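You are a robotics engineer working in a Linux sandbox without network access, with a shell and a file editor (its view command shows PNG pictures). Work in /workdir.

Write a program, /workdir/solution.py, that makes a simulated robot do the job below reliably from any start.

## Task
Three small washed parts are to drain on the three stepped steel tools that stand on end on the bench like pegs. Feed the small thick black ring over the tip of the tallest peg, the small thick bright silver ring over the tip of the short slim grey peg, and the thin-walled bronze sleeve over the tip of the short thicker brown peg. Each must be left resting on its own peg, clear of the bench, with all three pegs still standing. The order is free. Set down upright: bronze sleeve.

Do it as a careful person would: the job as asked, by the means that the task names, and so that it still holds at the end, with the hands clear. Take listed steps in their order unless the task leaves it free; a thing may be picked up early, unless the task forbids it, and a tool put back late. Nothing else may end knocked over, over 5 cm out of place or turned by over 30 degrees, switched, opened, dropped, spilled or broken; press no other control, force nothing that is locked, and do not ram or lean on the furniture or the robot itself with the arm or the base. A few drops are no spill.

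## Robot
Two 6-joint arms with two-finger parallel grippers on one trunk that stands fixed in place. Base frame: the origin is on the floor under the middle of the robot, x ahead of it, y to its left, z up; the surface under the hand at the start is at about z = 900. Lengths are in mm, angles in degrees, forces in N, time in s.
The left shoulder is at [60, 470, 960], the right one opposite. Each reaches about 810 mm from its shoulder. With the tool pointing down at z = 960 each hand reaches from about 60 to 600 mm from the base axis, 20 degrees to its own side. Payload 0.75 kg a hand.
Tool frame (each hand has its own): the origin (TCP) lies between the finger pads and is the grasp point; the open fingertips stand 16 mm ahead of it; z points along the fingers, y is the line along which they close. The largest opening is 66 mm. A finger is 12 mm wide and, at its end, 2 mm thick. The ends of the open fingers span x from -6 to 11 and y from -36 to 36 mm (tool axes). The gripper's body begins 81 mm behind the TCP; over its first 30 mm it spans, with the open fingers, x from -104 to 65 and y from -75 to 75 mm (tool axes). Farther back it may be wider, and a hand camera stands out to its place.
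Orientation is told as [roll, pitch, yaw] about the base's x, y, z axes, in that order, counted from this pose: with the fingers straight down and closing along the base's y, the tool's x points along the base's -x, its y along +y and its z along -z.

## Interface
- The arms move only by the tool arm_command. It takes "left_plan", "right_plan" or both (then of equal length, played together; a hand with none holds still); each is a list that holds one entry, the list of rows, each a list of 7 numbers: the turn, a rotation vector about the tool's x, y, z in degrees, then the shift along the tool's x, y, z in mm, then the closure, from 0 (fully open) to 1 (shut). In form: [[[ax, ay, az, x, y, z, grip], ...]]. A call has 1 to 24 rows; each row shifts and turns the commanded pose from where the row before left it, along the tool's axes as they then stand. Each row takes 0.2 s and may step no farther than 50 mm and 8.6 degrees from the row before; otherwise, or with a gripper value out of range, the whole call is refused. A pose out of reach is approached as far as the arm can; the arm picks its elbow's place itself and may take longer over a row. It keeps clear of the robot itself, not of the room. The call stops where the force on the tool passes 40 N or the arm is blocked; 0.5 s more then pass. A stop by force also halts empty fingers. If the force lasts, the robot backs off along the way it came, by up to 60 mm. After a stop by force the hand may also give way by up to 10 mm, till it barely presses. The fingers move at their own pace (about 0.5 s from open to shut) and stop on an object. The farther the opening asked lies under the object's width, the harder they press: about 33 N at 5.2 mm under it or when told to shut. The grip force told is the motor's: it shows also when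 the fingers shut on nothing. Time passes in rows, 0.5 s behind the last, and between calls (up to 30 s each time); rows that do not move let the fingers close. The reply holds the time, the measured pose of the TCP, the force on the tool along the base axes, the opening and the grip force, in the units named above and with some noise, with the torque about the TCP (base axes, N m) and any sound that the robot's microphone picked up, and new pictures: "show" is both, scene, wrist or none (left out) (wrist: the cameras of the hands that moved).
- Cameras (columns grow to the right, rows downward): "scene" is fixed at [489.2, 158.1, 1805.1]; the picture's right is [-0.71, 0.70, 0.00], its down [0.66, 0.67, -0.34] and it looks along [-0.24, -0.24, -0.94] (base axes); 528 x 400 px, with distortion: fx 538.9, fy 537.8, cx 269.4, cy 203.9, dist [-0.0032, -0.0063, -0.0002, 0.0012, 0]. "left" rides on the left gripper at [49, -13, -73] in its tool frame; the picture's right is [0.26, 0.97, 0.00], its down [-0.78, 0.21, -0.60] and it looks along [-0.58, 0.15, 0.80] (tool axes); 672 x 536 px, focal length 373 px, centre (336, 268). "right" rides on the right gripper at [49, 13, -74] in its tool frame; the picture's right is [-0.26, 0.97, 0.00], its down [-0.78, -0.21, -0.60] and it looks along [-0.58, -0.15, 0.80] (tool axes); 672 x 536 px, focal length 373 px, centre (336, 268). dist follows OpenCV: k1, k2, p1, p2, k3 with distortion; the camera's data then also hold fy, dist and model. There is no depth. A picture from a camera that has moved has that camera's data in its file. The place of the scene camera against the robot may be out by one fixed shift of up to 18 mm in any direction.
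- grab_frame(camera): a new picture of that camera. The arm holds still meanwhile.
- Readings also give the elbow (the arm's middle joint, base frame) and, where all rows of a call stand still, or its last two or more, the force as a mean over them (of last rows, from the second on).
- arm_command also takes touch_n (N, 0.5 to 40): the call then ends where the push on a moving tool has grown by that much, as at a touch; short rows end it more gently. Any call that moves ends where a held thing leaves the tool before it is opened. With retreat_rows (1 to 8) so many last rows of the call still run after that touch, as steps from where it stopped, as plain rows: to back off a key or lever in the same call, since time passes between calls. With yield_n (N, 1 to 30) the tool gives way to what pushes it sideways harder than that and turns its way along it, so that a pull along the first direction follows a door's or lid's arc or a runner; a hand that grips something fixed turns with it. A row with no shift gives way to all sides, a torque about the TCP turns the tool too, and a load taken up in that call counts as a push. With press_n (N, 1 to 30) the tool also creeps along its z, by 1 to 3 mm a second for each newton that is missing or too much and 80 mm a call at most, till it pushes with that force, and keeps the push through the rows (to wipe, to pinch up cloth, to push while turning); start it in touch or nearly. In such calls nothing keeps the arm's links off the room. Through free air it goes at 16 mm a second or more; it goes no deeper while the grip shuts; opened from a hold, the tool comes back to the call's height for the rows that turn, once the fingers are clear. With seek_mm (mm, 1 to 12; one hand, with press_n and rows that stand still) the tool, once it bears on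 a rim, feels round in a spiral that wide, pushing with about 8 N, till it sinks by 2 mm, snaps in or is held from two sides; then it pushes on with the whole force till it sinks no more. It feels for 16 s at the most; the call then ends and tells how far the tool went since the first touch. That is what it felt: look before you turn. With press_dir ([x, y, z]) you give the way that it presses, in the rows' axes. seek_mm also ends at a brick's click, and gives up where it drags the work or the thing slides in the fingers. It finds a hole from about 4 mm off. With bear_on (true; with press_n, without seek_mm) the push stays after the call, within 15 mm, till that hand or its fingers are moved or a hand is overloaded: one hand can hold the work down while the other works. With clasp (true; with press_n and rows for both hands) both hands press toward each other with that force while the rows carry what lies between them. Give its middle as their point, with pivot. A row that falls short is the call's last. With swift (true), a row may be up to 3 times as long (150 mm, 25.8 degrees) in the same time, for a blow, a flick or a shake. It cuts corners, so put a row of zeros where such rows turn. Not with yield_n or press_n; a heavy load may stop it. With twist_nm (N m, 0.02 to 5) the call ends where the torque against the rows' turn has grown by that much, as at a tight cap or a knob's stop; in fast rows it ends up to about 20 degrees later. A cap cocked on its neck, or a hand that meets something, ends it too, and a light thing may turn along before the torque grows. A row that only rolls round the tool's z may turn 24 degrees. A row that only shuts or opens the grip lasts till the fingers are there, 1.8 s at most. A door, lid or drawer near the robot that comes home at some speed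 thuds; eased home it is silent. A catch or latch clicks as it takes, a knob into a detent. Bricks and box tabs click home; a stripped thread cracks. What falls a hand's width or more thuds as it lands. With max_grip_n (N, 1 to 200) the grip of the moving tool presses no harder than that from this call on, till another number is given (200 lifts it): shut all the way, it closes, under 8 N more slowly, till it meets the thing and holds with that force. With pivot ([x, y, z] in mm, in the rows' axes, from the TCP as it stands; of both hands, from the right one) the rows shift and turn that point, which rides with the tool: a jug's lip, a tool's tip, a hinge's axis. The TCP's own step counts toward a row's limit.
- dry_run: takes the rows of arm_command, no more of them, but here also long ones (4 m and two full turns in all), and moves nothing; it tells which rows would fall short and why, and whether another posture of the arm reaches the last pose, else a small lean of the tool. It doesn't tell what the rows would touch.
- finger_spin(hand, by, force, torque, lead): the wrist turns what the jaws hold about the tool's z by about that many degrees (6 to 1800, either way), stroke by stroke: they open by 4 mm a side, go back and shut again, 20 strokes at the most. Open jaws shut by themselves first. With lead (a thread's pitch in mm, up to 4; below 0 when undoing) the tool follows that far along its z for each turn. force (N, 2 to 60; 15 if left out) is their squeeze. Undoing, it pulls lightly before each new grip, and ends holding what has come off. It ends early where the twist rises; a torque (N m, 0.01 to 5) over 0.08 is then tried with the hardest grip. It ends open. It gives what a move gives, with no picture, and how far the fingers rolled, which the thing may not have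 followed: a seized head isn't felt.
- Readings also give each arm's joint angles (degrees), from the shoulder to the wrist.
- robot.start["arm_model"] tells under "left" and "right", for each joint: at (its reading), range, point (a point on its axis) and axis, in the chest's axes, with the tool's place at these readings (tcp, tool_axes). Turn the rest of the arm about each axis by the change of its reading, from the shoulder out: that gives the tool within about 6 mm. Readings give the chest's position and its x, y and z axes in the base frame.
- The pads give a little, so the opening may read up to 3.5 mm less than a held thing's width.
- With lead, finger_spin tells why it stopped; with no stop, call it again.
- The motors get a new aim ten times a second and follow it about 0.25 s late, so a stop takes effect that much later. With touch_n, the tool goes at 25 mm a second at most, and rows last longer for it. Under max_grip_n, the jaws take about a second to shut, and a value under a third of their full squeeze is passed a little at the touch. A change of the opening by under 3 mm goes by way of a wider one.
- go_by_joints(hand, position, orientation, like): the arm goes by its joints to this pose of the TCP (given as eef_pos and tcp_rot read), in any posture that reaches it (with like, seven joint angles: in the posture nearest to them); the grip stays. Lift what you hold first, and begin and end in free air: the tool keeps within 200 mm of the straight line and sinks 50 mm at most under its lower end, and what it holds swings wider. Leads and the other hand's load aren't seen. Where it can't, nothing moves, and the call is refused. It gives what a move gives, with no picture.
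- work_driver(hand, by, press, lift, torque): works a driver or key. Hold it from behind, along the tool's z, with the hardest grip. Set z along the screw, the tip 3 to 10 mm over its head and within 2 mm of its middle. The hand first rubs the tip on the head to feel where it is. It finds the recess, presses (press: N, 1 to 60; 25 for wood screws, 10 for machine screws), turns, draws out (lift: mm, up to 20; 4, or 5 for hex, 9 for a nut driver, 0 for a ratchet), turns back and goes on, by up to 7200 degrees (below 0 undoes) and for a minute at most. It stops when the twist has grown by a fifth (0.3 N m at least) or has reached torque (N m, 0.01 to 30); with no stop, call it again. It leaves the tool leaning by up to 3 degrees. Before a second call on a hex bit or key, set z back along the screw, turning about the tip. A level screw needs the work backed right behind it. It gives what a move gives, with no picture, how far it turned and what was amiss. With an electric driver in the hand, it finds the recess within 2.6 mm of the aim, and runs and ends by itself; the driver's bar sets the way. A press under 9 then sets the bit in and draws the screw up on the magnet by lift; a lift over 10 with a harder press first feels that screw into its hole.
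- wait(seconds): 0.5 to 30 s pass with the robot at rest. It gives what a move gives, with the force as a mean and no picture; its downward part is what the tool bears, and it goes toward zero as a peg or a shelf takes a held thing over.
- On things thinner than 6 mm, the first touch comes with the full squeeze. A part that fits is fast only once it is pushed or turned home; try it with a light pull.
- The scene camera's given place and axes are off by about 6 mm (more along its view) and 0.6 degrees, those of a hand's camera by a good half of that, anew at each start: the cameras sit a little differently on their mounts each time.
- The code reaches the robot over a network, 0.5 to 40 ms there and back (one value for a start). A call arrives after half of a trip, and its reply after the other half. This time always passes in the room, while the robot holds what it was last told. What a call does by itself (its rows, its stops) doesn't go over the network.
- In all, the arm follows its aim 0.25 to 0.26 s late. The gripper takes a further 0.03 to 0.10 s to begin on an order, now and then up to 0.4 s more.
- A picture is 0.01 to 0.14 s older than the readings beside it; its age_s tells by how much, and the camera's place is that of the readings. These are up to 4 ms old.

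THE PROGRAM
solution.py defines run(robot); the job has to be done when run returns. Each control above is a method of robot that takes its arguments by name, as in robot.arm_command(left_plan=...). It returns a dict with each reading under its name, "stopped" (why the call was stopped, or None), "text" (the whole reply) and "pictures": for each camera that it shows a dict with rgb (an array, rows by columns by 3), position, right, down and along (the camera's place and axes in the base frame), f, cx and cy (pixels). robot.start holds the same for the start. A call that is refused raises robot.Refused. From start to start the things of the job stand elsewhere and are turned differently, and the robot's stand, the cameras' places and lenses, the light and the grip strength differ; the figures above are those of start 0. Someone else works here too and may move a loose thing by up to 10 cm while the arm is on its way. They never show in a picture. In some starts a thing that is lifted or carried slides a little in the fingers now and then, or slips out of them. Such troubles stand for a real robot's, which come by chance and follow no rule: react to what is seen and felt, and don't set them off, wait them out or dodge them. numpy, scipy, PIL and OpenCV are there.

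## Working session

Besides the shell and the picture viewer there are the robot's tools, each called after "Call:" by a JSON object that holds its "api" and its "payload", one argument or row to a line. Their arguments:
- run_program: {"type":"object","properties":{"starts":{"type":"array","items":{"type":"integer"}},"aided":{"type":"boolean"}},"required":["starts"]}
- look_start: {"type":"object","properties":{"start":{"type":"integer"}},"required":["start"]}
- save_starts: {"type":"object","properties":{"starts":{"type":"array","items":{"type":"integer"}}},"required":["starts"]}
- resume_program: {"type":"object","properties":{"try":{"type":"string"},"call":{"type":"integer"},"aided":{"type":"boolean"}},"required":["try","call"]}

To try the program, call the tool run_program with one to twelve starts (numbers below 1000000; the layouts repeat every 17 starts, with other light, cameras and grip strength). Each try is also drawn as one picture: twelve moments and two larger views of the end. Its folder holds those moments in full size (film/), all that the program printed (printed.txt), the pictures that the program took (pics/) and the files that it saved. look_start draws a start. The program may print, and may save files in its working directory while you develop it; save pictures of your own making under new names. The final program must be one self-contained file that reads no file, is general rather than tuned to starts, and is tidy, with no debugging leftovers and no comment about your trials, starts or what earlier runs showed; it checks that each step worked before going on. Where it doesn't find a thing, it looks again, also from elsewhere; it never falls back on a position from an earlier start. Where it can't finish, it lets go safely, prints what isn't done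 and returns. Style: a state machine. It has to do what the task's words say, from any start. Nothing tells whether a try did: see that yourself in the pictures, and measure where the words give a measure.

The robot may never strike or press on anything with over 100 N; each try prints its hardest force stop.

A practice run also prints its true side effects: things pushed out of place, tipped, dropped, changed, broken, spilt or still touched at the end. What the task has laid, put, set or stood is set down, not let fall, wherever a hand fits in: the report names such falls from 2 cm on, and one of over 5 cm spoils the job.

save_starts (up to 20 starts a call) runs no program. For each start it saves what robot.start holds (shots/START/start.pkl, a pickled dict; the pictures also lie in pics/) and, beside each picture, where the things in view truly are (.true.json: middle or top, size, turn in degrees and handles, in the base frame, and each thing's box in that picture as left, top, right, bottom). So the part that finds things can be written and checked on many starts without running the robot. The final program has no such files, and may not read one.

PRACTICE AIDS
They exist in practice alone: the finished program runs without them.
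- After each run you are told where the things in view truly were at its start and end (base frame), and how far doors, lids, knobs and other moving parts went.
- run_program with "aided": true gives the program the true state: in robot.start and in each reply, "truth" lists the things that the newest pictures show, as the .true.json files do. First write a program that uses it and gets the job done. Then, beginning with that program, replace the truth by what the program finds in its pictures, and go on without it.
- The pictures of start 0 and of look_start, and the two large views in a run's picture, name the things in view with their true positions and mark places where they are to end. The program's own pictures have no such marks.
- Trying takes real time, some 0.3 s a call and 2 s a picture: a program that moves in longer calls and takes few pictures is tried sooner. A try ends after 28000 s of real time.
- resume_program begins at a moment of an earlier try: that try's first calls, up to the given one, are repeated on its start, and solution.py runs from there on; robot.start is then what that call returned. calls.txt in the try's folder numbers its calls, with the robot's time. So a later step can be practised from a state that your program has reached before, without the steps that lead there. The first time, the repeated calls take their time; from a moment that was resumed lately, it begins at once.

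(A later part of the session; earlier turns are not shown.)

View /workdir/pics/h0.png

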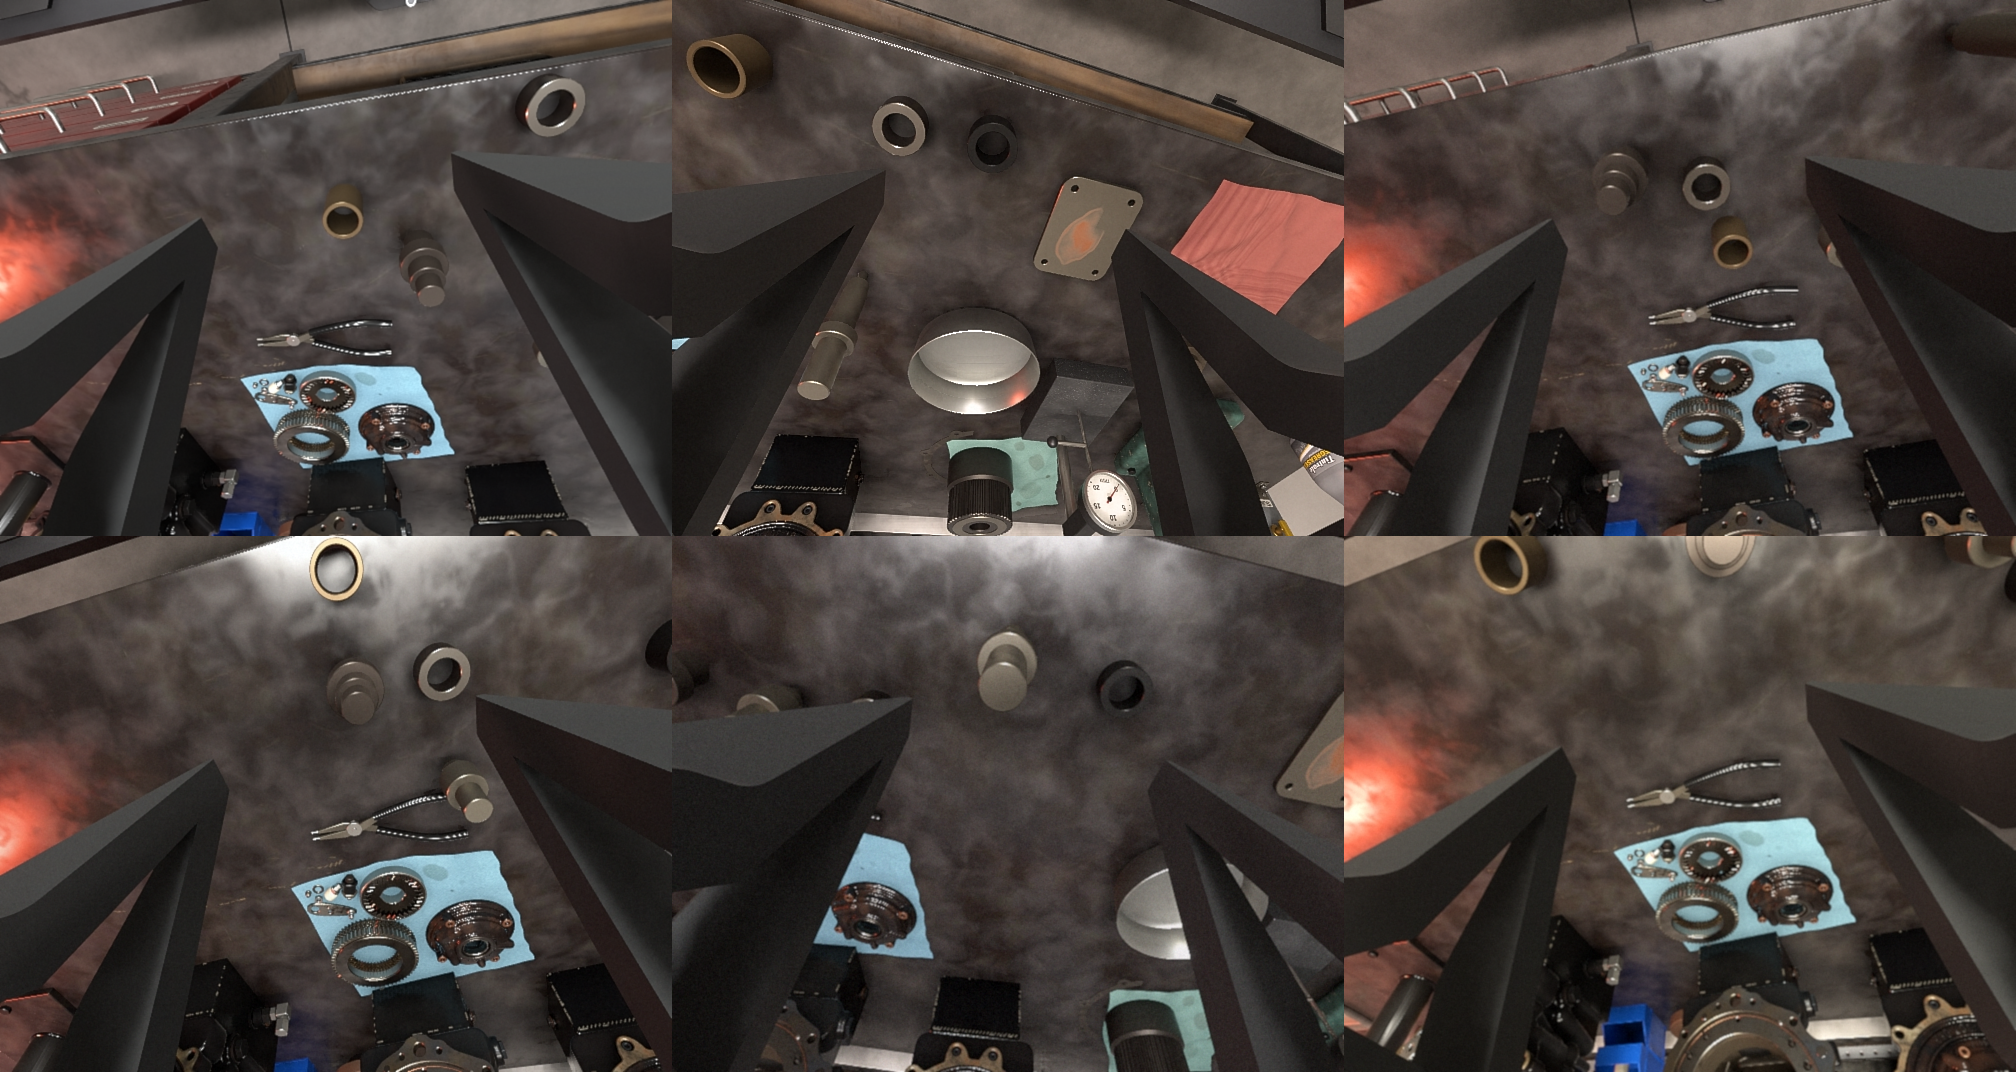

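```bash
mkdir -p /workdir/dev && cd /workdir && cat > dev/base.py <<'E'
import numpy as np, pickle, os
from scipy.spatial.transform import Rotation as Rot
R0=np.diag([-1.,1,-1])
def rpy(a): return Rot.from_euler('xyz',a,degrees=True).as_matrix()@R0
class Arm:
    def __init__(s,robot,h,log):
        s.r=robot;s.h=h;s.log=log;s.last=robot.start
        s.p=np.array(robot.start[h+'_eef_pos']);s.R=rpy(robot.start[h+'_tcp_rot']);s.g=0.
    def rows(s,p,R,step=30,ang=7):
        rv=Rot.from_matrix(s.R.T@R).as_rotvec(degrees=True)
        n=int(max(1,np.ceil(np.linalg.norm(p-s.p)/step),np.ceil(np.linalg.norm(rv)/ang)))
        out=[];Rc=s.R.copy()
        for i in range(n):
            out.append([*(rv/n),*(Rc.T@((p-s.p)/n)),s.g]);Rc=Rc@Rot.from_rotvec(rv/n,degrees=True).as_matrix()
        return [[float(x) for x in r] for r in out]
    def go(s,p,R=None,show=None,tag='',still=0,step=30,**k):
        p=np.array(p,float);R=s.R if R is None else R
        rows=s.rows(p,R,step)+[[0,0,0,0,0,0,s.g]]*still
        while rows:
            a=dict(k);a[s.h+'_plan']=[rows[:24]];rows=rows[24:]
            if show and not rows:a['show']=show
            o=s.r.arm_command(**a)
        s.p=p;s.R=R;s.last=o
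        e=np.array(o[s.h+'_eef_pos'])-p
        er=Rot.from_matrix(rpy(o[s.h+'_tcp_rot'])@R.T).as_rotvec(degrees=True)
        print(tag,s.h,'t',o['time'],'cmd',p.round(1),'err',e.round(1),er.round(1),'F',o[s.h+'_ft_force'],'w',o[s.h+'_width'],o['stopped'])
        s.log.append(dict(tag=tag,hand=s.h,cmd=(p,R),o=o))
        return o
E
cat > dev/e1.py <<'E'
def run(robot):
    log=[]
    print(os.getcwd(),os.listdir('.'))
    T={t['name']:np.array(t['centre']) for t in robot.start['truth']}
    print(robot.start['truth'][:2])
    L=Arm(robot,'left',log);A=Arm(robot,'right',log)
    L.go([300,400,1200],rpy([0,0,0]))
    for i in range(3):A.go(A.p,tag='still')
    print(A.last['text'])
    A.go([300,-100,1130],rpy([0,0,0]),show='wrist',tag='a')
    for ax in range(3):
        for sg in (1,-1):
            for i in range(6):
                d=np.zeros(3);d[ax]=sg*2
                A.go(A.p+d,tag=f'step{ax}{sg}',show='wrist' if i==5 else None)
    for n,z in (('bronze bush',1030),('bush driver',1050),('steel spacer',1090),('puller collet',1090),('stepped mandrel',1110)):
        c=T[n]
        A.go([A.p[0],A.p[1],1130])
        A.go([c[0],c[1],1130])
        A.go([c[0],c[1],z],show='wrist',tag=n)
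        A.go([c[0]-50,c[1],z],show='wrist',tag=n)
        A.go([c[0]+35,c[1],z],show='wrist',tag=n)
    A.go([300,-100,1150])
    pickle.dump(log,open('log.pkl','wb'))
E
cat dev/base.py dev/e1.py > solution.py
```

```text
(no output)
```

Call:
{"api": "run_program", "payload": {
  "starts": [0],
  "aided": true
}}

```text
start 0: the program ran to its end; ended at 61 s after 67 calls; force stops 0; side effects: none; picture: runs/002_start0/film.png
truly, at the start (base frame, mm): dark spacer middle [350.0, 167.0, 913.0], turned -74.0 degrees; stepped mandrel middle [353.0, 68.0, 980.0], turned -156.0 degrees; steel spacer middle [321.0, -27.0, 914.0], turned 150.0 degrees; puller collet middle [421.0, -11.0, 945.0], turned -61.0 degrees; bronze bush middle [274.0, -121.0, 922.0], turned 27.0 degrees; bush driver middle [438.0, -183.0, 946.0], turned 37.0 degrees; inspection cover middle [350.0, 310.0, 904.0], turned -90.0 degrees; pliers handle middle [491.0, -213.0, 906.0], turned to -0.0 degrees (shut 0.0, open 14.0); circlip pliers middle [521.0, -231.0, 905.0], turned -90.0 degrees; soak pan middle [565.0, 235.0, 925.0], turned -90.0 degrees
truly, at the end (base frame, mm): dark spacer middle [350.0, 167.0, 913.0], turned -74.0 degrees; stepped mandrel middle [353.0, 68.0, 980.0], turned -156.0 degrees; steel spacer middle [321.0, -27.0, 914.0], turned 150.0 degrees; puller collet middle [421.0, -11.0, 945.0], turned -61.0 degrees; bronze bush middle [274.0, -121.0, 922.0], turned 27.0 degrees; bush driver middle [438.0, -183.0, 946.0], turned 37.0 degrees; pliers handle middle [491.0, -213.0, 906.0], turned to -0.0 degrees (shut 0.0, open 14.0); circlip pliers middle [521.0, -231.0, 905.0], turned -90.0 degrees; inspection cover middle [350.0, 310.0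, 904.0], turned -90.0 degrees; red shop rag middle [346.0, 521.0, 901.0], its own corners [[248.0, 610.0, 901.0], [257.0, 428.0, 901.0], [442.0, 440.0, 902.0], [430.0, 622.0, 901.0]], 92% lying open; gauge needle middle [602.0, 417.0, 1063.0], turned to -0.0 degrees (shut 0.0, open 270.0); neutral switch middle [589.0, -297.0, 910.0], turned -135.0 degrees; pump drive gear middle [611.0, -246.0, 907.0], turned -96.0 degrees; pump ring gear middle [616.0, -246.0, 907.0], turned -95.0 degrees; breather middle [592.0, -317.0, 907.0], turned 37.0 degrees; washer middle [590.0, -338.0, 901.0], turned -90.0 degrees
truly, parts that move: pliers handle turns from 0 (shut) to 14 (open) degrees: -0 at the start, -0 to -0 on the way, -0 at the end; gauge needle turns from 0 (shut) to 270 (open) degrees: -0 at the start, -0 to -0 on the way, -0 at the end; gauge lifter slides from 0 (shut) to 20 (open) mm: -0 at the start, -0 to -0 on the way, -0 at the end; oil seal slides from 0 (shut) to 8 (open) mm: 0 at the start, 0 to 0 on the way, 0 at the end
 66.1 None
 right t 38.5 cmd [ 309. -121. 1130.] err [-2.5 -1.7  1.2] [ 0.4 -0.1  0.3] F [-11.3, -16.1, -14.6] w 66.1 None
 right t 40.1 cmd [ 438. -183. 1130.] err [-3.  -0.4  2.5] [ 0.4  0.2 -0. ] F [-18.6, -13.8, -15.2] w 66.1 None
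bush driver right t 41.2 cmd [ 438. -183. 1050.] err [  1.6   2.2 -12.6] [-0.6  1.7  0. ] F [21.3, 15.9, 7.9] w 66.1 None
bush driver right t 42.3 cmd [ 388. -183. 1050.] err [  2.6   2.  -10.2] [-0.6  1.4  0.2] F [16.1, 13.9, 6.0] w 66.1 None
bush driver right t 43.5 cmd [ 473. -183. 1050.] err [-2.4  0.  -1. ] [0.5 0.3 0.1] F [-20.2, -13.2, -10.9] w 66.1 None
 right t 44.5 cmd [ 473. -183. 1130.] err [ -2.2  -0.3 -31.5] [0.3 0.5 0.4] F [-12.3, -7.6, -6.6] w 66.1 None
 right t 46.5 cmd [ 321.  -27. 1130.] err [ 29.6 -34.1 -29.1] [0.3 0.1 0.3] F [0.1, -1.7, 1.8] w 66.1 None
steel spacer right t 47.4 cmd [ 321.  -27. 1090.] err [ 31.  -32.  -43.5] [-1.1  1.2  0.1] F [18.1, 24.7, 9.9] w 66.1 None
steel spacer right t 48.3 cmd [ 271.  -27. 1090.] err [ 31.  -34.  -41.5] [-1.1  0.9  0.3] F [13.4, 21.5, 8.2] w 66.1 None
steel spacer right t 49.5 cmd [ 356.  -27. 1090.] err [ 25.9 -34.1 -30.9] [-0.   0.3  0.1] F [-15.1, -19.9, -11.6] w 66.1 None
 right t 50.2 cmd [ 356.  -27. 1130.] err [ 26.6 -34.2 -58.6] [0.3 0.  0.1] F [-6.5, -7.6, -3.2] w 66.1 None
 right t 51.0 cmd [ 421.  -11. 1130.] err [-37.9 -50.4 -58.2] [0.4 0.  0.1] F [-0.2, 0.3, 4.0] w 66.1 None
puller collet right t 51.9 cmd [ 421.  -11. 1090.] err [-35.8 -48.9 -74.8] [-1.2  1.3  0.1] F [19.5, 25.6, 9.0] w 66.1 None
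puller collet right t 52.8 cmd [ 371.  -11. 1090.] err [-33.6 -51.  -73.2] [-1.1  1.1  0.2] F [14.7, 22.1, 7.0] w 66.1 None
puller collet right t 54.1 cmd [ 456.  -11. 1090.] err [-38.1 -51.9 -59.9] [ 0.5 -0.1 -0.1] F [-12.9, -14.3, -5.9] w 66.1 None
 right t 54.8 cmd [ 456.  -11. 1130.] err [-37.7 -52.4 -96.3] [ 0.5 -0.1 -0.1] F [-8.7, -8.8, -2.6] w 66.1 None
 right t 56.2 cmd [ 353.   68. 1130.] err [ -3.  -79.  -97.3] [ 0.5 -0.2  0.1] F [0.6, 0.1, 1.4] w 66.1 None
stepped mandrel right t 56.9 cmd [ 353.   68. 1110.] err [  -1.5  -77.3 -115.4] [-1.4  1.   0. ] F [17.2, 26.8, 7.3] w 66.1 None
stepped mandrel right t 57.9 cmd [ 303.   68. 1110.] err [  -1.8  -77.7 -112.5] [-1.3  0.7  0.1] F [14.0, 24.8, 7.5] w 66.1 None
stepped mandrel right t 59.0 cmd [ 388.   68. 1110.] err [-21.6 -80.2 -99. ] [ 0.1 -0.  -0.1] F [-9.5, -11.4, -4.2] w 66.1 None
 right t 61.2 cmd [ 300. -100. 1150.] err [ -20.6  -79.  -105.6] [-0.5  0.4  0. ] F [8.9, 11.4, 5.7] w 66.1 None
```

```bash
cd /workdir && ls runs/002_start0 runs/002_start0/pics | head -30; cut -c1-170 runs/002_start0/printed.txt | head -66; python3 -c "
import pickle
L=pickle.load(open('runs/002_start0/log.pkl','rb'))
for l in L[-16:-14]+L[-2:-1]: print(l['o']['text']);print({k:v for k,v in l['o'].items() if k not in('text','pictures','truth')}.keys())
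"
```

```text
runs/002_start0:
calls.txt
film
film.png
log.pkl
pics
printed.txt
solution.py

runs/002_start0/pics:
000_left.json
000_left.png
000_right.json
000_right.png
000_scene.json
000_scene.png
005_right.json
005_right.png
012_right.json
012_right.png
019_right.json
019_right.png
026_right.json
026_right.png
033_right.json
033_right.png
040_right.json
040_right.png
047_right.json
047_right.png
/workdir/runs/002_start0 ['.link', 'solution.py', 'printed.txt', 'pics']
[{'name': 'dark spacer', 'centre': [350.0, 167.0, 913.0], 'size': [47.0, 47.0, 27.0], 'yaw': -74.0, 'tilt': 0, 'foot_top_z': [900.0, 927.0]}, {'name': 'stepped mandrel', 
 left t 2.6 cmd [ 300.  400. 1200.] err [ 4.1 -0.2 -2.6] [-0.4  0.5  0.2] F [12.7, -4.0, 11.0] w 66.1 None
still right t 3.3 cmd [ 272.1 -101.1 1178.6] err [-0.4  0.3  0.3] [0.1 0.2 0.1] F [-5.8, -8.7, -8.4] w 66.1 None
still right t 4.0 cmd [ 272.1 -101.1 1178.6] err [-0.4  0.2  0.3] [0.1 0.2 0.1] F [-4.5, -8.4, -7.7] w 66.1 None
still right t 4.8 cmd [ 272.1 -101.1 1178.6] err [-0.3  0.2  0.4] [0.1 0.2 0.1] F [-4.6, -7.6, -7.6] w 66.1 None
time: 4.8
left_eef_pos: [303.8, 401.0, 1197.4]
left_tcp_rot: [-0.4, 0.6, 0.2]
left_ft_force: [6.1, -3.2, 3.6]
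left_mean force: [8.09, -4.13, 5.72]
left_wrist_torque: [0.0, -0.32, 0.11]
left_width: 66.1
left_grip_force: 0.0
left_joint angles: [15.4, -13.9, 0.0, 77.9, 0.6, 116.5, 15.8]
left_elbow: [46.1, 474.0, 1265.9]
right_eef_pos: [271.8, -100.9, 1179.0]
right_tcp_rot: [-0.3, 0.4, 0.2]
right_ft_force: [-4.6, -7.6, -7.6]
right_mean force: [-5.21, -7.54, -8.31]
right_wrist_torque: [0.21, -0.18, -0.02]
right_width: 66.1
right_grip_force: 0.1
right_joint angles: [60.1, 25.2, 0.0, 29.7, 0.3, 125.6, 60.0]
right_elbow: [151.0, -313.2, 1206.0]
right joints allow a turn about the tool's z of: [110.0, -230.0]
chest position: [0.1, 0.0, 960.0]
chest axes: [[1.0, 0.0, 0.0], [0.0, 1.0, 0.0], [0.0, 0.0, 1.0]]
a right t 5.7 cmd [ 300. -100. 1130.] err [ 0.5  4.3 -8.2] [-1.1  0.9  0.1] F [14.2, 23.3, 14.4] w 66.1 None
step01 right t 6.4 cmd [ 302. -100. 1130.] err [ 0.8  3.1 -8.8] [-1.   0.9  0.2] F [0.6, 1.8, -2.8] w 66.1 None
step01 right t 7.2 cmd [ 304. -100. 1130.] err [-0.4  2.9 -7.2] [-0.8  0.7  0.2] F [-6.0, -7.3, -11.9] w 66.1 None
step01 right t 7.9 cmd [ 306. -100. 1130.] err [-0.3  1.7 -6.8] [-0.7  0.6  0.2] F [-5.4, -6.2, -9.9] w 66.1 None
step01 right t 8.6 cmd [ 308. -100. 1130.] err [-0.3  0.9 -2.8] [-0.2  0.3  0.1] F [-9.3, -12.7, -13.9] w 66.1 None
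step01 right t 9.4 cmd [ 310. -100. 1130.] err [-1.  -0.3 -0.1] [0.1 0.1 0.1] F [-11.5, -16.9, -15.6] w 66.1 None
step01 right t 10.1 cmd [ 312. -100. 1130.] err [-1.7 -1.   2.2] [0.3 0.  0.1] F [-13.3, -17.8, -16.3] w 66.1 None
step0-1 right t 10.8 cmd [ 310. -100. 1130.] err [ 0.6 -1.2  2.3] [0.3 0.  0.1] F [-1.2, -3.5, -1.7] w 66.1 None
step0-1 right t 11.6 cmd [ 308. -100. 1130.] err [ 1.3 -0.7  0.5] [-0.   0.2  0.2] F [8.2, 10.1, 8.0] w 66.1 None
step0-1 right t 12.3 cmd [ 306. -100. 1130.] err [ 1.9 -0.1 -2.8] [-0.4  0.4  0.2] F [10.6, 13.4, 11.9] w 66.1 None
step0-1 right t 13.0 cmd [ 304. -100. 1130.] err [ 1.4  1.2 -3.9] [-0.6  0.6  0.2] F [12.2, 17.0, 12.8] w 66.1 None
step0-1 right t 13.8 cmd [ 302. -100. 1130.] err [ 2.8  1.5 -5.8] [-0.8  0.7  0.3] F [13.3, 17.8, 14.0] w 66.1 None
step0-1 right t 14.5 cmd [ 300. -100. 1130.] err [ 3.3  2.4 -8.2] [-1.   0.8  0.3] F [15.4, 21.3, 15.1] w 66.1 None
step11 right t 15.2 cmd [ 300.  -98. 1130.] err [ 2.3  1.3 -7.6] [-0.8  0.7  0.3] F [-3.9, -7.0, -10.4] w 66.1 None
step11 right t 16.0 cmd [ 300.  -96. 1130.] err [ 1.5  0.7 -5.5] [-0.5  0.5  0.2] F [-5.9, -10.7, -12.6] w 66.1 None
step11 right t 16.7 cmd [ 300.  -94. 1130.] err [ 1.1 -1.1 -1.6] [-0.1  0.2  0.2] F [-9.0, -16.3, -14.3] w 66.1 None
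step11 right t 17.4 cmd [ 300.  -92. 1130.] err [-0.3 -2.3  2.5] [0.3 0.  0.2] F [-11.3, -19.4, -15.7] w 66.1 None
step11 right t 18.2 cmd [ 300.  -90. 1130.] err [-0.2 -2.6  2.2] [0.3 0.  0.2] F [-12.1, -20.5, -17.0] w 66.1 None
step11 right t 18.9 cmd [ 300.  -88. 1130.] err [-0.3 -3.3  3.7] [ 0.4 -0.1  0.2] F [-12.8, -20.7, -17.2] w 66.1 None
step1-1 right t 19.6 cmd [ 300.  -90. 1130.] err [-0.1 -0.9  1.8] [0.1 0.1 0.2] F [6.5, 11.0, 10.5] w 66.1 None
step1-1 right t 20.4 cmd [ 300.  -92. 1130.] err [-0.1  0.8  1. ] [0.1 0.1 0.2] F [6.8, 11.0, 11.5] w 66.1 None
step1-1 right t 21.1 cmd [ 300.  -94. 1130.] err [ 0.   2.2 -3. ] [-0.5  0.5  0.1] F [9.4, 17.3, 14.3] w 66.1 None
step1-1 right t 21.8 cmd [ 300.  -96. 1130.] err [ 0.5  3.7 -7.2] [-0.9  0.8  0.1] F [12.3, 22.1, 14.1] w 66.1 None
step1-1 right t 22.6 cmd [ 300.  -98. 1130.] err [ 0.8  3.7 -8.1] [-1.1  0.9  0.1] F [14.4, 24.5, 15.6] w 66.1 None
step1-1 right t 23.3 cmd [ 300. -100. 1130.] err [ 1.4  3.9 -9.1] [-1.   0.9  0.1] F [14.7, 23.1, 14.5] w 66.1 None
step21 right t 24.0 cmd [ 300. -100. 1132.] err [  1.4   3.7 -11. ] [-1.   0.9  0.1] F [1.5, 4.1, -4.1] w 66.1 None
step21 right t 24.8 cmd [ 300. -100. 1134.] err [  0.6   3.  -10.1] [-1.   0.8  0.1] F [-3.8, -4.3, -10.8] w 66.1 None
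step21 right t 25.5 cmd [ 300. -100. 1136.] err [ 0.5  2.3 -9.2] [-0.9  0.8  0.1] F [-4.3, -7.7, -11.7] w 66.1 None
step21 right t 26.2 cmd [ 300. -100. 1138.] err [ 0.   1.6 -5.6] [-0.5  0.5  0.2] F [-6.8, -9.7, -13.2] w 66.1 None
step21 right t 26.9 cmd [ 300. -100. 1140.] err [-0.5  0.6 -4.8] [-0.5  0.5  0.2] F [-7.0, -11.4, -13.0] w 66.1 None
step21 right t 27.7 cmd [ 300. -100. 1142.] err [-1.1 -0.1 -1.8] [-0.2  0.3  0.2] F [-8.6, -14.8, -14.0] w 66.1 None
step2-1 right t 28.4 cmd [ 300. -100. 1140.] err [-1.  -0.2  1.3] [-0.   0.2  0.2] F [7.8, 12.0, 11.2] w 66.1 None
step2-1 right t 29.2 cmd [ 300. -100. 1138.] err [-0.5  0.5 -1.4] [-0.3  0.4  0.2] F [8.4, 14.4, 13.5] w 66.1 None
step2-1 right t 29.9 cmd [ 300. -100. 1136.] err [ 0.2  1.4 -5.7] [-0.7  0.6  0.1] F [12.0, 18.8, 13.9] w 66.1 None
step2-1 right t 30.6 cmd [ 300. -100. 1134.] err [ 0.8  1.8 -7.7] [-0.9  0.8  0.1] F [13.5, 21.2, 15.3] w 66.1 None
step2-1 right t 31.4 cmd [ 300. -100. 1132.] err [ 0.9  2.5 -6.4] [-0.9  0.8  0.1] F [12.4, 20.2, 14.4] w 66.1 None
step2-1 right t 32.1 cmd [ 300. -100. 1130.] err [ 1.5  3.1 -8.2] [-1.1  0.9  0.1] F [13.7, 21.8, 15.5] w 66.1 None
 right t 32.8 cmd [ 300. -100. 1130.] err [ 1.4  3.1 -8.2] [-1.   0.9  0.1] F [14.5, 22.2, 14.3] w 66.1 None
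time: 44.5
left_eef_pos: [301.3, 402.2, 1198.8]
left_tcp_rot: [-0.5, 0.5, 0.3]
left_ft_force: [2.4, -0.7, 1.2]
left_wrist_torque: [0.06, -0.02, 0.05]
left_width: 66.1
left_grip_force: 0.0
left_joint angles: [15.2, -14.4, 0.0, 78.1, 0.7, 116.7, 15.8]
left_elbow: [44.0, 473.9, 1264.9]
right_eef_pos: [470.8, -183.3, 1098.5]
right_tcp_rot: [0.3, 0.5, 0.4]
right_ft_force: [-12.3, -7.6, -6.6]
right_wrist_torque: [0.09, -0.24, 0.0]
right_width: 66.1
right_grip_force: 0.0
right_joint angles: [34.7, 42.1, 0.0, 16.6, 0.6, 121.5, 34.6]
right_elbow: [261.9, -330.0, 1142.0]
right hand out of reach, approached as far as the arm can: row 2 (row 2: joint 5 at its end (1 is at the shoulder); short by 4.0 mm and 0.0 degrees)
right joints allow a turn about the tool's z of: [140.0, -210.0]
chest position: [0.1, 0.0, 960.0]
chest axes: [[1.0, 0.0, 0.0], [0.0, 1.0, 0.0], [0.0, 0.0, 1.0]]
dict_keys(['stopped', 'time', 'left_eef_pos', 'left_tcp_rot', 'left_ft_force', 'left_wrist_torque', 'left_width', 'left_grip_force', 'left_joint angles', 'left_elbow', 'right_eef_pos', 'right_tcp_rot', 'right_ft_force', 'right_wrist_torque', 'right_width', 'right_grip_force', 'right_joint angles', 'right_elbow', 'right hand out of reach, approached as far as the arm can', "right joints allow a turn about the tool's z of", 'chest position', 'chest axes'])
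time: 46.5
left_eef_pos: [301.2, 402.2, 1198.9]
left_tcp_rot: [-0.5, 0.5, 0.3]
left_ft_force: [2.4, -1.7, 1.2]
left_wrist_torque: [0.02, -0.02, 0.02]
left_width: 66.1
left_grip_force: 0.0
left_joint angles: [15.2, -14.4, 0.0, 78.1, 0.7, 116.7, 15.8]
left_elbow: [44.0, 473.9, 1264.9]
right_eef_pos: [350.6, -61.1, 1100.9]
right_tcp_rot: [0.3, 0.1, 0.3]
right_ft_force: [0.1, -1.7, 1.8]
right_wrist_torque: [-0.3, 0.35, 0.07]
right_width: 66.1
right_grip_force: 0.2
right_joint angles: [54.5, 44.0, 0.0, 12.4, 0.4, 123.5, 54.3]
right_elbow: [206.2, -266.2, 1135.0]
right hand out of reach, approached as far as the arm can: row 7 (row 7: the arm is stretched; short by 18.0 mm and 0.0 degrees)
right joints allow a turn about the tool's z of: [120.0, -230.0]
chest position: [0.1, 0.0, 960.0]
chest axes: [[1.0, 0.0, 0.0], [0.0, 1.0, 0.0], [0.0, 0.0, 1.0]]
dict_keys(['stopped', 'time', 'left_eef_pos', 'left_tcp_rot', 'left_ft_force', 'left_wrist_torque', 'left_width', 'left_grip_force', 'left_joint angles', 'left_elbow', 'right_eef_pos', 'right_tcp_rot', 'right_ft_force', 'right_wrist_torque', 'right_width', 'right_grip_force', 'right_joint angles', 'right_elbow', 'right hand out of reach, approached as far as the arm can', "right joints allow a turn about the tool's z of", 'chest position', 'chest axes'])
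time: 59.0
left_eef_pos: [300.9, 402.2, 1199.1]
left_tcp_rot: [-0.5, 0.4, 0.3]
left_ft_force: [2.7, -1.1, 2.1]
left_wrist_torque: [0.03, 0.05, 0.02]
left_width: 66.1
left_grip_force: 0.0
left_joint angles: [15.2, -14.5, 0.0, 78.1, 0.7, 116.7, 15.7]
left_elbow: [42.9, 475.0, 1265.1]
right_eef_pos: [366.4, -12.2, 1011.0]
right_tcp_rot: [0.1, 0.0, -0.1]
right_ft_force: [-9.5, -11.4, -4.2]
right_wrist_torque: [0.26, -0.21, -0.06]
right_width: 66.1
right_grip_force: 0.1
right_joint angles: [56.2, 51.8, 0.0, 16.3, 0.1, 111.9, 56.2]
right_elbow: [212.0, -243.8, 1098.9]
right hand out of reach, approached as far as the arm can: row 3 (row 3: the arm is stretched; short by 17.0 mm and 0.0 degrees)
right joints allow a turn about the tool's z of: [110.0, -230.0]
chest position: [0.1, 0.0, 960.0]
chest axes: [[1.0, 0.0, 0.0], [0.0, 1.0, 0.0], [0.0, 0.0, 1.0]]
dict_keys(['stopped', 'time', 'left_eef_pos', 'left_tcp_rot', 'left_ft_force', 'left_wrist_torque', 'left_width', 'left_grip_force', 'left_joint angles', 'left_elbow', 'right_eef_pos', 'right_tcp_rot', 'right_ft_force', 'right_wrist_torque', 'right_width', 'right_grip_force', 'right_joint angles', 'right_elbow', 'right hand out of reach, approached as far as the arm can', "right joints allow a turn about the tool's z of", 'chest position', 'chest axes'])
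```

```bash
cd /workdir && cat > dev/mont.py <<'E'
import numpy as np, cv2
def mont(ims,name,cols=3,scale=1.0,labels=None):
    ims=[cv2.resize(np.ascontiguousarray(i),None,fx=scale,fy=scale,interpolation=cv2.INTER_AREA if scale<1 else cv2.INTER_CUBIC) for i in ims]
    h=max(i.shape[0] for i in ims);w=max(i.shape[1] for i in ims)
    rows=-(-len(ims)//cols);out=np.zeros((rows*h,cols*w,3),np.uint8)
    for k,i in enumerate(ims):
        if i.ndim==2:i=np.dstack([i]*3)
        i=i.copy()
        if labels: cv2.putText(i,str(labels[k]),(4,14),0,0.45,(255,255,0),1)
        out[(k//cols)*h:(k//cols)*h+i.shape[0],(k%cols)*w:(k%cols)*w+i.shape[1]]=i
    cv2.imwrite('/workdir/pics/'+name,out[...,::-1])
E
cd dev && python3 -c "
import pickle
from mont import *
L=[l for l in pickle.load(open('../runs/002_start0/log.pkl','rb')) if l['o'].get('pictures')]
print([(i,l['tag']) for i,l in enumerate(L)])
print(L[8]['o']['truth'][0])
I=[8,10,11,14,17,21]
mont([L[i]['o']['pictures']['right']['rgb'] for i in I],'m.png',3,0.8,I)
"; ls ../runs/002_start0/pics | tail -4
```

```text
[(0, 'a'), (1, 'step01'), (2, 'step0-1'), (3, 'step11'), (4, 'step1-1'), (5, 'step21'), (6, 'step2-1'), (7, 'bronze bush'), (8, 'bronze bush'), (9, 'bronze bush'), (10, 'bush driver'), (11, 'bush driver'), (12, 'bush driver'), (13, 'steel spacer'), (14, 'steel spacer'), (15, 'steel spacer'), (16, 'puller collet'), (17, 'puller collet'), (18, 'puller collet'), (19, 'stepped mandrel'), (20, 'stepped mandrel'), (21, 'stepped mandrel')]
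{'name': 'dark spacer', 'centre': [350.0, 167.0, 913.0], 'size': [47.0, 47.0, 27.0], 'yaw': -74.0, 'tilt': 0, 'foot_top_z': [900.0, 927.0]}
075_right.json
075_right.png
077_right.json
077_right.png
```

View /workdir/pics/m.png

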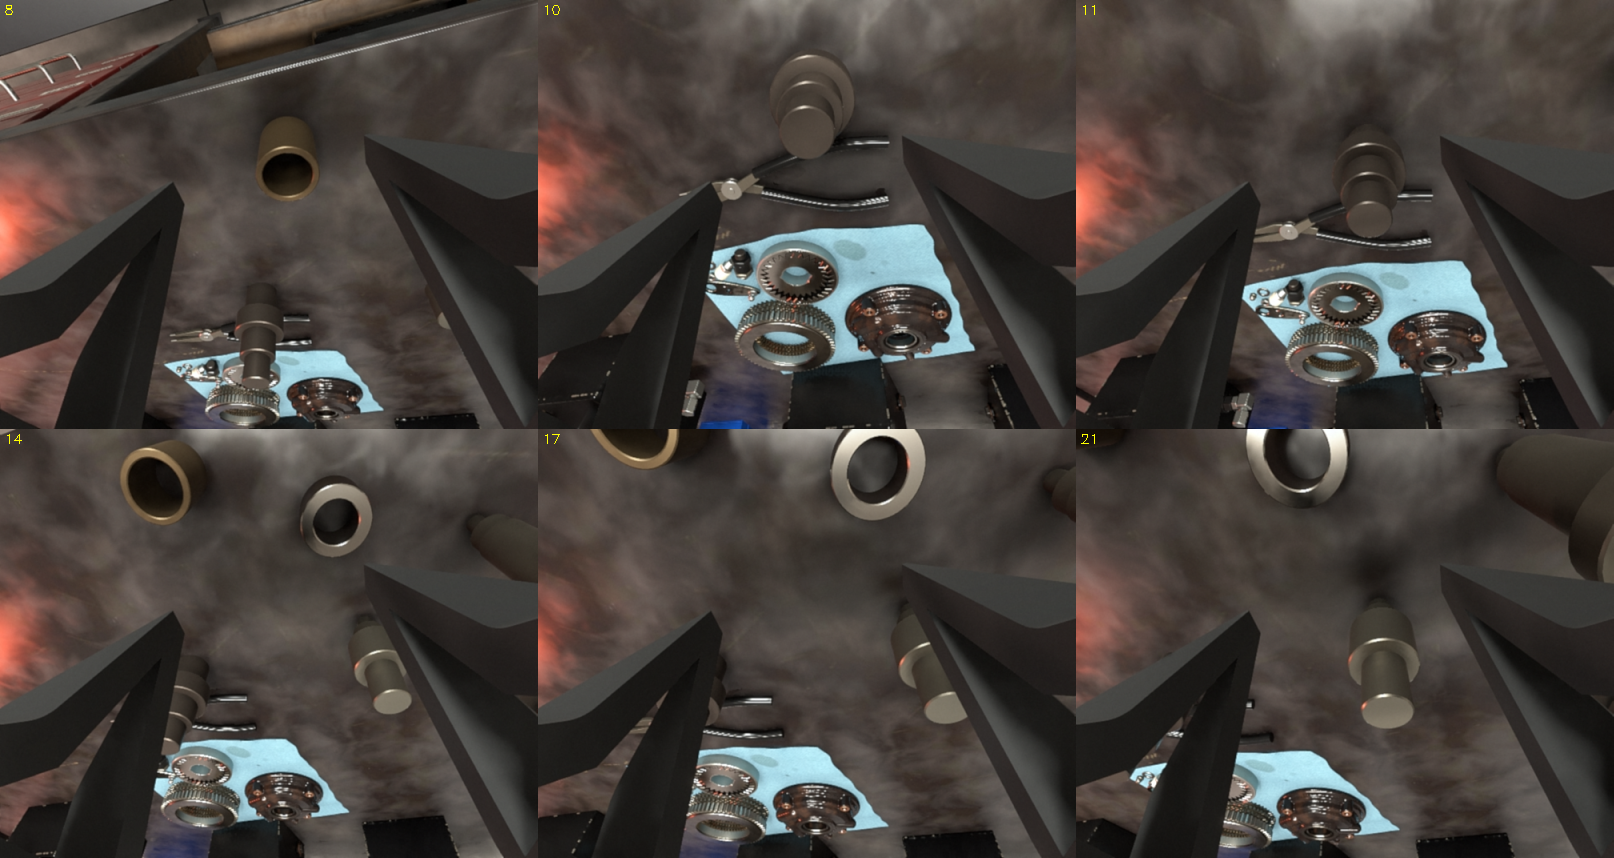

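```bash
cd /workdir && cat > dev/kin.py <<'E'
SH={'left':np.array([60.,470,960]),'right':np.array([60.,-470,960])}
def Rz(a): c,s=np.cos(np.radians(a)),np.sin(np.radians(a));return np.array([[c,-s,0],[s,c,0],[0,0,1]])
def Ry(a): c,s=np.cos(np.radians(a)),np.sin(np.radians(a));return np.array([[c,0,s],[0,1,0],[-s,0,c]])
def lean(az,t): return Rz(az)@Ry(180-t)
L1,L2,L3,OFF=305.94,300.,199.74,11.31
def ik(h,p,R):
    w=p-L3*R[:,2]-SH[h];r=np.hypot(w[0],w[1]);d=np.linalg.norm(w)
    c=(d*d-L1*L1-L2*L2)/(2*L1*L2)
    if abs(c)>1:return None
    b=np.arccos(c);a=np.arctan2(r,w[2])-np.arctan2(L2*np.sin(b),L1+L2*np.cos(b))
    q1=np.degrees(np.arctan2(w[1],w[0]));q2=np.degrees(a)-OFF;q3=np.degrees(b)+OFF
    M=(Rz(q1)@Ry(q2+q3)).T@R
    return np.array([q1,q2,q3,*np.degrees([np.arctan2(M[1,2],M[0,2]),np.arccos(np.clip(M[2,2],-1,1)),np.arctan2(M[2,1],-M[2,0])])])
def fk(h,q):
    A=Rz(q[0]);B=A@Ry(q[1]+q[2]);R=B@Rz(q[3])@Ry(q[4])@Rz(q[5])
    return SH[h]+(A@Ry(q[1]+OFF))[:,2]*L1+B[:,2]*L2+R[:,2]*L3,R
def azim(h,p): return np.degrees(np.arctan2(p[1]-SH[h][1],p[0]-SH[h][0]))
E
cat > dev/e2.py <<'E'
def run(robot):
    log=[]
    T={t['name']:np.array(t['centre']) for t in robot.start['truth']}
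    L=Arm(robot,'left',log);A=Arm(robot,'right',log)
    def go(A,p,R,**k):
        q=ik(A.h,np.array(p,float),R);assert q is not None and q[4]<125 and q[2]>22,(p,q)
        o=A.go(p,R,**k);m=np.delete(o[A.h+'_joint angles'],2)
        if A.h=='left':m=m*[-1,1,1,-1,1,-1]
        print('    q',q.round(0),'dq',(m-q).round(1))
    try:
      for n,daz,views in (('bush driver',-10,[(70,975,50),(40,1010,40),(0,1030,20)]),('bronze bush',10,[(20,965,50),(0,980,20)]),('steel spacer',0,[(20,990,35)]),('puller collet',0,[(50,985,50),(40,1010,40),(0,1030,20)]),('dark spacer',10,[(30,950,45),(20,980,20)]),('stepped mandrel',0,[(90,990,50),(40,1050,45),(10,1095,30)])):
        c=T[n];az=azim('right',c)+daz;u=np.array([np.cos(np.radians(az)),np.sin(np.radians(az)),0])
        for i,(b,z,t) in enumerate(views):
            p=c-b*u;p[2]=z
            if i==0: go(A,[p[0],p[1],1080],lean(az,t))
            go(A,p,lean(az,t),show='wrist',tag=n,still=1)
        go(A,[p[0],p[1],1100],lean(az,30))
      go(A,[330,-120,1130],lean(0,15))
      go(A,[330,-120,1130],lean(0,0))
      go(L,[330,130,1230],lean(-90,55),show='both',tag='other',still=1)
      go(A,[330,-120,1130],lean(90,0))
      go(L,[330,130,1230],lean(-90,55),show='both',tag='other',still=1)
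      go(A,[330,-120,1130],lean(180,0))
      go(L,[330,130,1230],lean(-90,55),show='both',tag='other',still=1)
    finally:
      pickle.dump(log,open('log.pkl','wb'))
E
cat dev/base.py dev/kin.py dev/e2.py > solution.py
```

```text
(no output)
```

Call:
{"api": "run_program", "payload": {
  "starts": [2],
  "aided": true
}}

```text
start 2: the program ran to its end; ended at 53 s after 33 calls; force stops 0; side effects: none; picture: runs/003_start2/film.png
truly, at the start (base frame, mm): dark spacer middle [286.0, -120.0, 913.0], turned -62.0 degrees; stepped mandrel middle [353.0, -11.0, 980.0], turned -43.0 degrees; steel spacer middle [451.0, -246.0, 914.0], turned -87.0 degrees; puller collet middle [415.0, -160.0, 945.0], turned 35.0 degrees; bronze bush middle [283.0, -364.0, 922.0], turned 169.0 degrees; bush driver middle [367.0, -465.0, 946.0], turned -73.0 degrees; red shop rag middle [346.0, 471.0, 901.0], its own corners [[247.0, 560.0, 901.0], [257.0, 378.0, 901.0], [442.0, 390.0, 902.0], [430.0, 572.0, 901.0]], 92% lying open; gauge needle middle [602.0, 367.0, 1063.0], turned to -0.0 degrees (shut 0.0, open 270.0); oil seal middle [530.0, 480.0, 926.0], slid to 0.0 (shut 0.0, open 8.0); inspection cover middle [350.0, 260.0, 904.0], turned -90.0 degrees; seal carrier middle [530.0, 480.0, 912.0], turned -90.0 degrees; wire brush middle [330.0, 770.0, 920.0], turned -90.0 degrees; pliers handle middle [491.0, -263.0, 906.0], turned to -0.0 degrees (shut 0.0, open 14.0); gauge lifter middle [630.0, 341.0, 1011.0], slid to -0.0 (shut 0.0, open 20.0); press ram middle [680.0, 580.0, 1148.0], slid to 0.0 (shut 0.0, open 85.0); circlip pliers middle [521.0, -281.0, 905.0], turned -90.0 degrees
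truly, at the end (base frame, mm): dark spacer middle [286.0, -120.0, 913.0], turned -62.0 degrees; stepped mandrel middle [353.0, -11.0, 980.0], turned -43.0 degrees; steel spacer middle [451.0, -246.0, 914.0], turned -87.0 degrees; puller collet middle [415.0, -160.0, 945.0], turned 35.0 degrees; bronze bush middle [283.0, -364.0, 922.0], turned 169.0 degrees; bush driver middle [367.0, -465.0, 946.0], turned -73.0 degrees; pliers handle middle [491.0, -263.0, 906.0], turned to -0.0 degrees (shut 0.0, open 14.0); circlip pliers middle [521.0, -281.0, 905.0], turned -90.0 degrees; inspection cover middle [350.0, 260.0, 904.0], turned -90.0 degrees; soak pan middle [565.0, 185.0, 925.0], turned -90.0 degrees; pump drive gear middle [611.0, -296.0, 907.0], turned -96.0 degrees; pump ring gear middle [616.0, -296.0, 907.0], turned -95.0 degrees; neutral switch middle [589.0, -347.0, 910.0], turned -135.0 degrees; breather middle [592.0, -367.0, 907.0], turned 37.0 degrees; pump housing middle [718.0, -203.0, 918.0], turned -90.0 degrees
truly, parts that move: gauge needle turns from 0 (shut) to 270 (open) degrees: -0 at the start, -0 to -0 on the way, -0 at the end; oil seal slides from 0 (shut) to 8 (open) mm: 0 at the start, 0 to 0 on the way, 0 at the end; pliers handle turns from 0 (shut) to 14 (open) degrees: -0 at the start, -0 to -0 on the way, -0 at the end; gauge lifter slides from 0 (shut) to 20 (open) mm: -0 at the start, -0 to -0 on the way, -0 at the end; press ram slides from 0 (shut) to 85 (open) mm: 0 at the start, 0 to 0 on the way, 0 at the end
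   q [ 54.  -3. 111.   5.  52. -15.] dq [ 0.  -0.2  0.3 -0.2  0.2 -0. ]
 right t 31.2 cmd [ 278.2 -138.4 1100. ] err [  1.1   2.1 -15.1] [-2.   1.1  0.3] F [-1.3, 2.4, -8.7] w 65.9 None
    q [ 53. -11. 100.   8.  62. -16.] dq [ 0.2  1.9  0.2 -0.3  0.3 -0.1]
 right t 32.7 cmd [ 304.6  -86.9 1080. ] err [ 1.4 -0.1  3.8] [ 0.  -0.2  0.1] F [3.3, 1.1, 7.6] w 65.9 None
    q [ 57. -10. 111.  -0.  29.  -0.] dq [-0.2  0.1 -0.7  0.3  0.6 -0.6]
stepped mandrel right t 34.0 cmd [304.6 -86.9 990. ] err [1.5 0.5 4.5] [-0.  -0.4  0.1] F [1.4, 2.3, 8.0] w 65.9 None
    q [ 57.  -4. 123.  -0.  11.   0.] dq [-0.1 -0.1 -0.7 -0.2  0.6 -0.3]
stepped mandrel right t 35.3 cmd [ 331.5  -44.7 1050. ] err [-0.8 -2.3 -2.6] [-0.5 -0.   0.3] F [-9.1, -13.4, -5.5] w 65.9 None
    q [ 57.   2. 101.   0.  32.   0.] dq [-0.  -0.1  0.5  0.1  0.1 -0.6]
stepped mandrel right t 36.6 cmd [ 347.6  -19.4 1095. ] err [-0.1 -1.4 -3.4] [-0.5  0.1  0.1] F [-10.7, -17.7, -10.0] w 65.9 None
    q [57. 15. 68.  0. 67.  0.] dq [-0.   0.1  0.4 -0.1  0.  -0.2]
 right t 37.4 cmd [ 347.6  -19.4 1100. ] err [-0.1 -1.  -3.2] [-0.5  0.1  0.1] F [-10.4, -17.0, -11.0] w 65.9 None
    q [57. 15. 67.  0. 68. -0.] dq [-0.   0.1  0.2 -0.1  0.1 -0.1]
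 right t 39.7 cmd [ 330. -120. 1130.] err [  1.5   5.9 -16.1] [-1.8  1.   0.7] F [-2.1, -1.8, -8.8] w 65.9 None
    q [ 58.  13.  61. -13.  98.  55.] dq [ 0.3  2.   0.1 -0.1 -0.1 -0.5]
 right t 40.9 cmd [ 330. -120. 1130.] err [-0.4  1.1 -1.3] [-0.4 -0.4 -0. ] F [-15.0, -18.7, -16.2] w 65.9 None
    q [ 52.  21.  47.  -0. 112.  52.] dq [ 0.3  0.2 -0.1 -0.6 -0.   0.1]
other left t 44.6 cmd [ 330.  130. 1230.] err [-1.1  2.9 -4.3] [1.  0.2 0.5] F [-11.7, 9.0, -12.0] w 65.9 None
    q [-33.  -5.  79. -46.  74.  57.] dq [-0.  -0.4  0.7  1.1  0.1 -0.5]
 right t 47.8 cmd [ 330. -120. 1130.] err [ 0.8  0.9 -0.3] [-0.4  0.  -0.6] F [-4.1, -5.7, -2.8] w 65.9 None
    q [ 52.  21.  47.   0. 112. -38.] dq [ 0.1  0.7 -1.1 -0.3  0.7  0.5]
other left t 48.7 cmd [ 330.  130. 1230.] err [-0.7  2.4 -3.3] [0.9 0.1 0.4] F [-7.4, 7.1, -7.5] w 65.9 None
    q [-33.  -5.  79. -46.  74.  57.] dq [-0.1 -0.3  0.4  1.1  0.  -0.5]
 right t 51.8 cmd [ 330. -120. 1130.] err [ 0.9  0.8 -0.6] [-0.5  0.1 -0.6] F [-4.0, -4.5, -2.7] w 65.9 None
    q [  52.   21.   47.    0.  112. -128.] dq [ 0.1  0.8 -1.1 -0.3  0.7  0.5]
other left t 52.8 cmd [ 330.  130. 1230.] err [-0.7  1.8 -2.7] [0.8 0.  0.4] F [-6.6, 5.7, -3.7] w 65.9 None
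    q [-33.  -5.  79. -46.  74.  57.] dq [-0.1 -0.3  0.3  1.   0.  -0.5]
```

```bash
cd /workdir/dev && python3 -c "
import pickle
from mont import *
L=[l for l in pickle.load(open('../runs/003_start2/log.pkl','rb')) if l['o'].get('pictures')]
print([(i,l['tag']) for i,l in enumerate(L)])
I=[0,3,6,9,11,12]
g=lambda a:(255*(a[::-1,::-1]/255.)**0.6).astype('uint8')
mont([g(L[i]['o']['pictures']['right']['rgb']) for i in I],'m.png',3,0.8,I)
I=[14,15,16]
mont([g(L[i]['o']['pictures']['left']['rgb']) for i in I]+[g(L[i]['o']['pictures']['scene']['rgb']) for i in I],'m2.png',3,0.7,I+I)
"
```

```text
[(0, 'bush driver'), (1, 'bush driver'), (2, 'bush driver'), (3, 'bronze bush'), (4, 'bronze bush'), (5, 'steel spacer'), (6, 'puller collet'), (7, 'puller collet'), (8, 'puller collet'), (9, 'dark spacer'), (10, 'dark spacer'), (11, 'stepped mandrel'), (12, 'stepped mandrel'), (13, 'stepped mandrel'), (14, 'other'), (15, 'other'), (16, 'other')]
```

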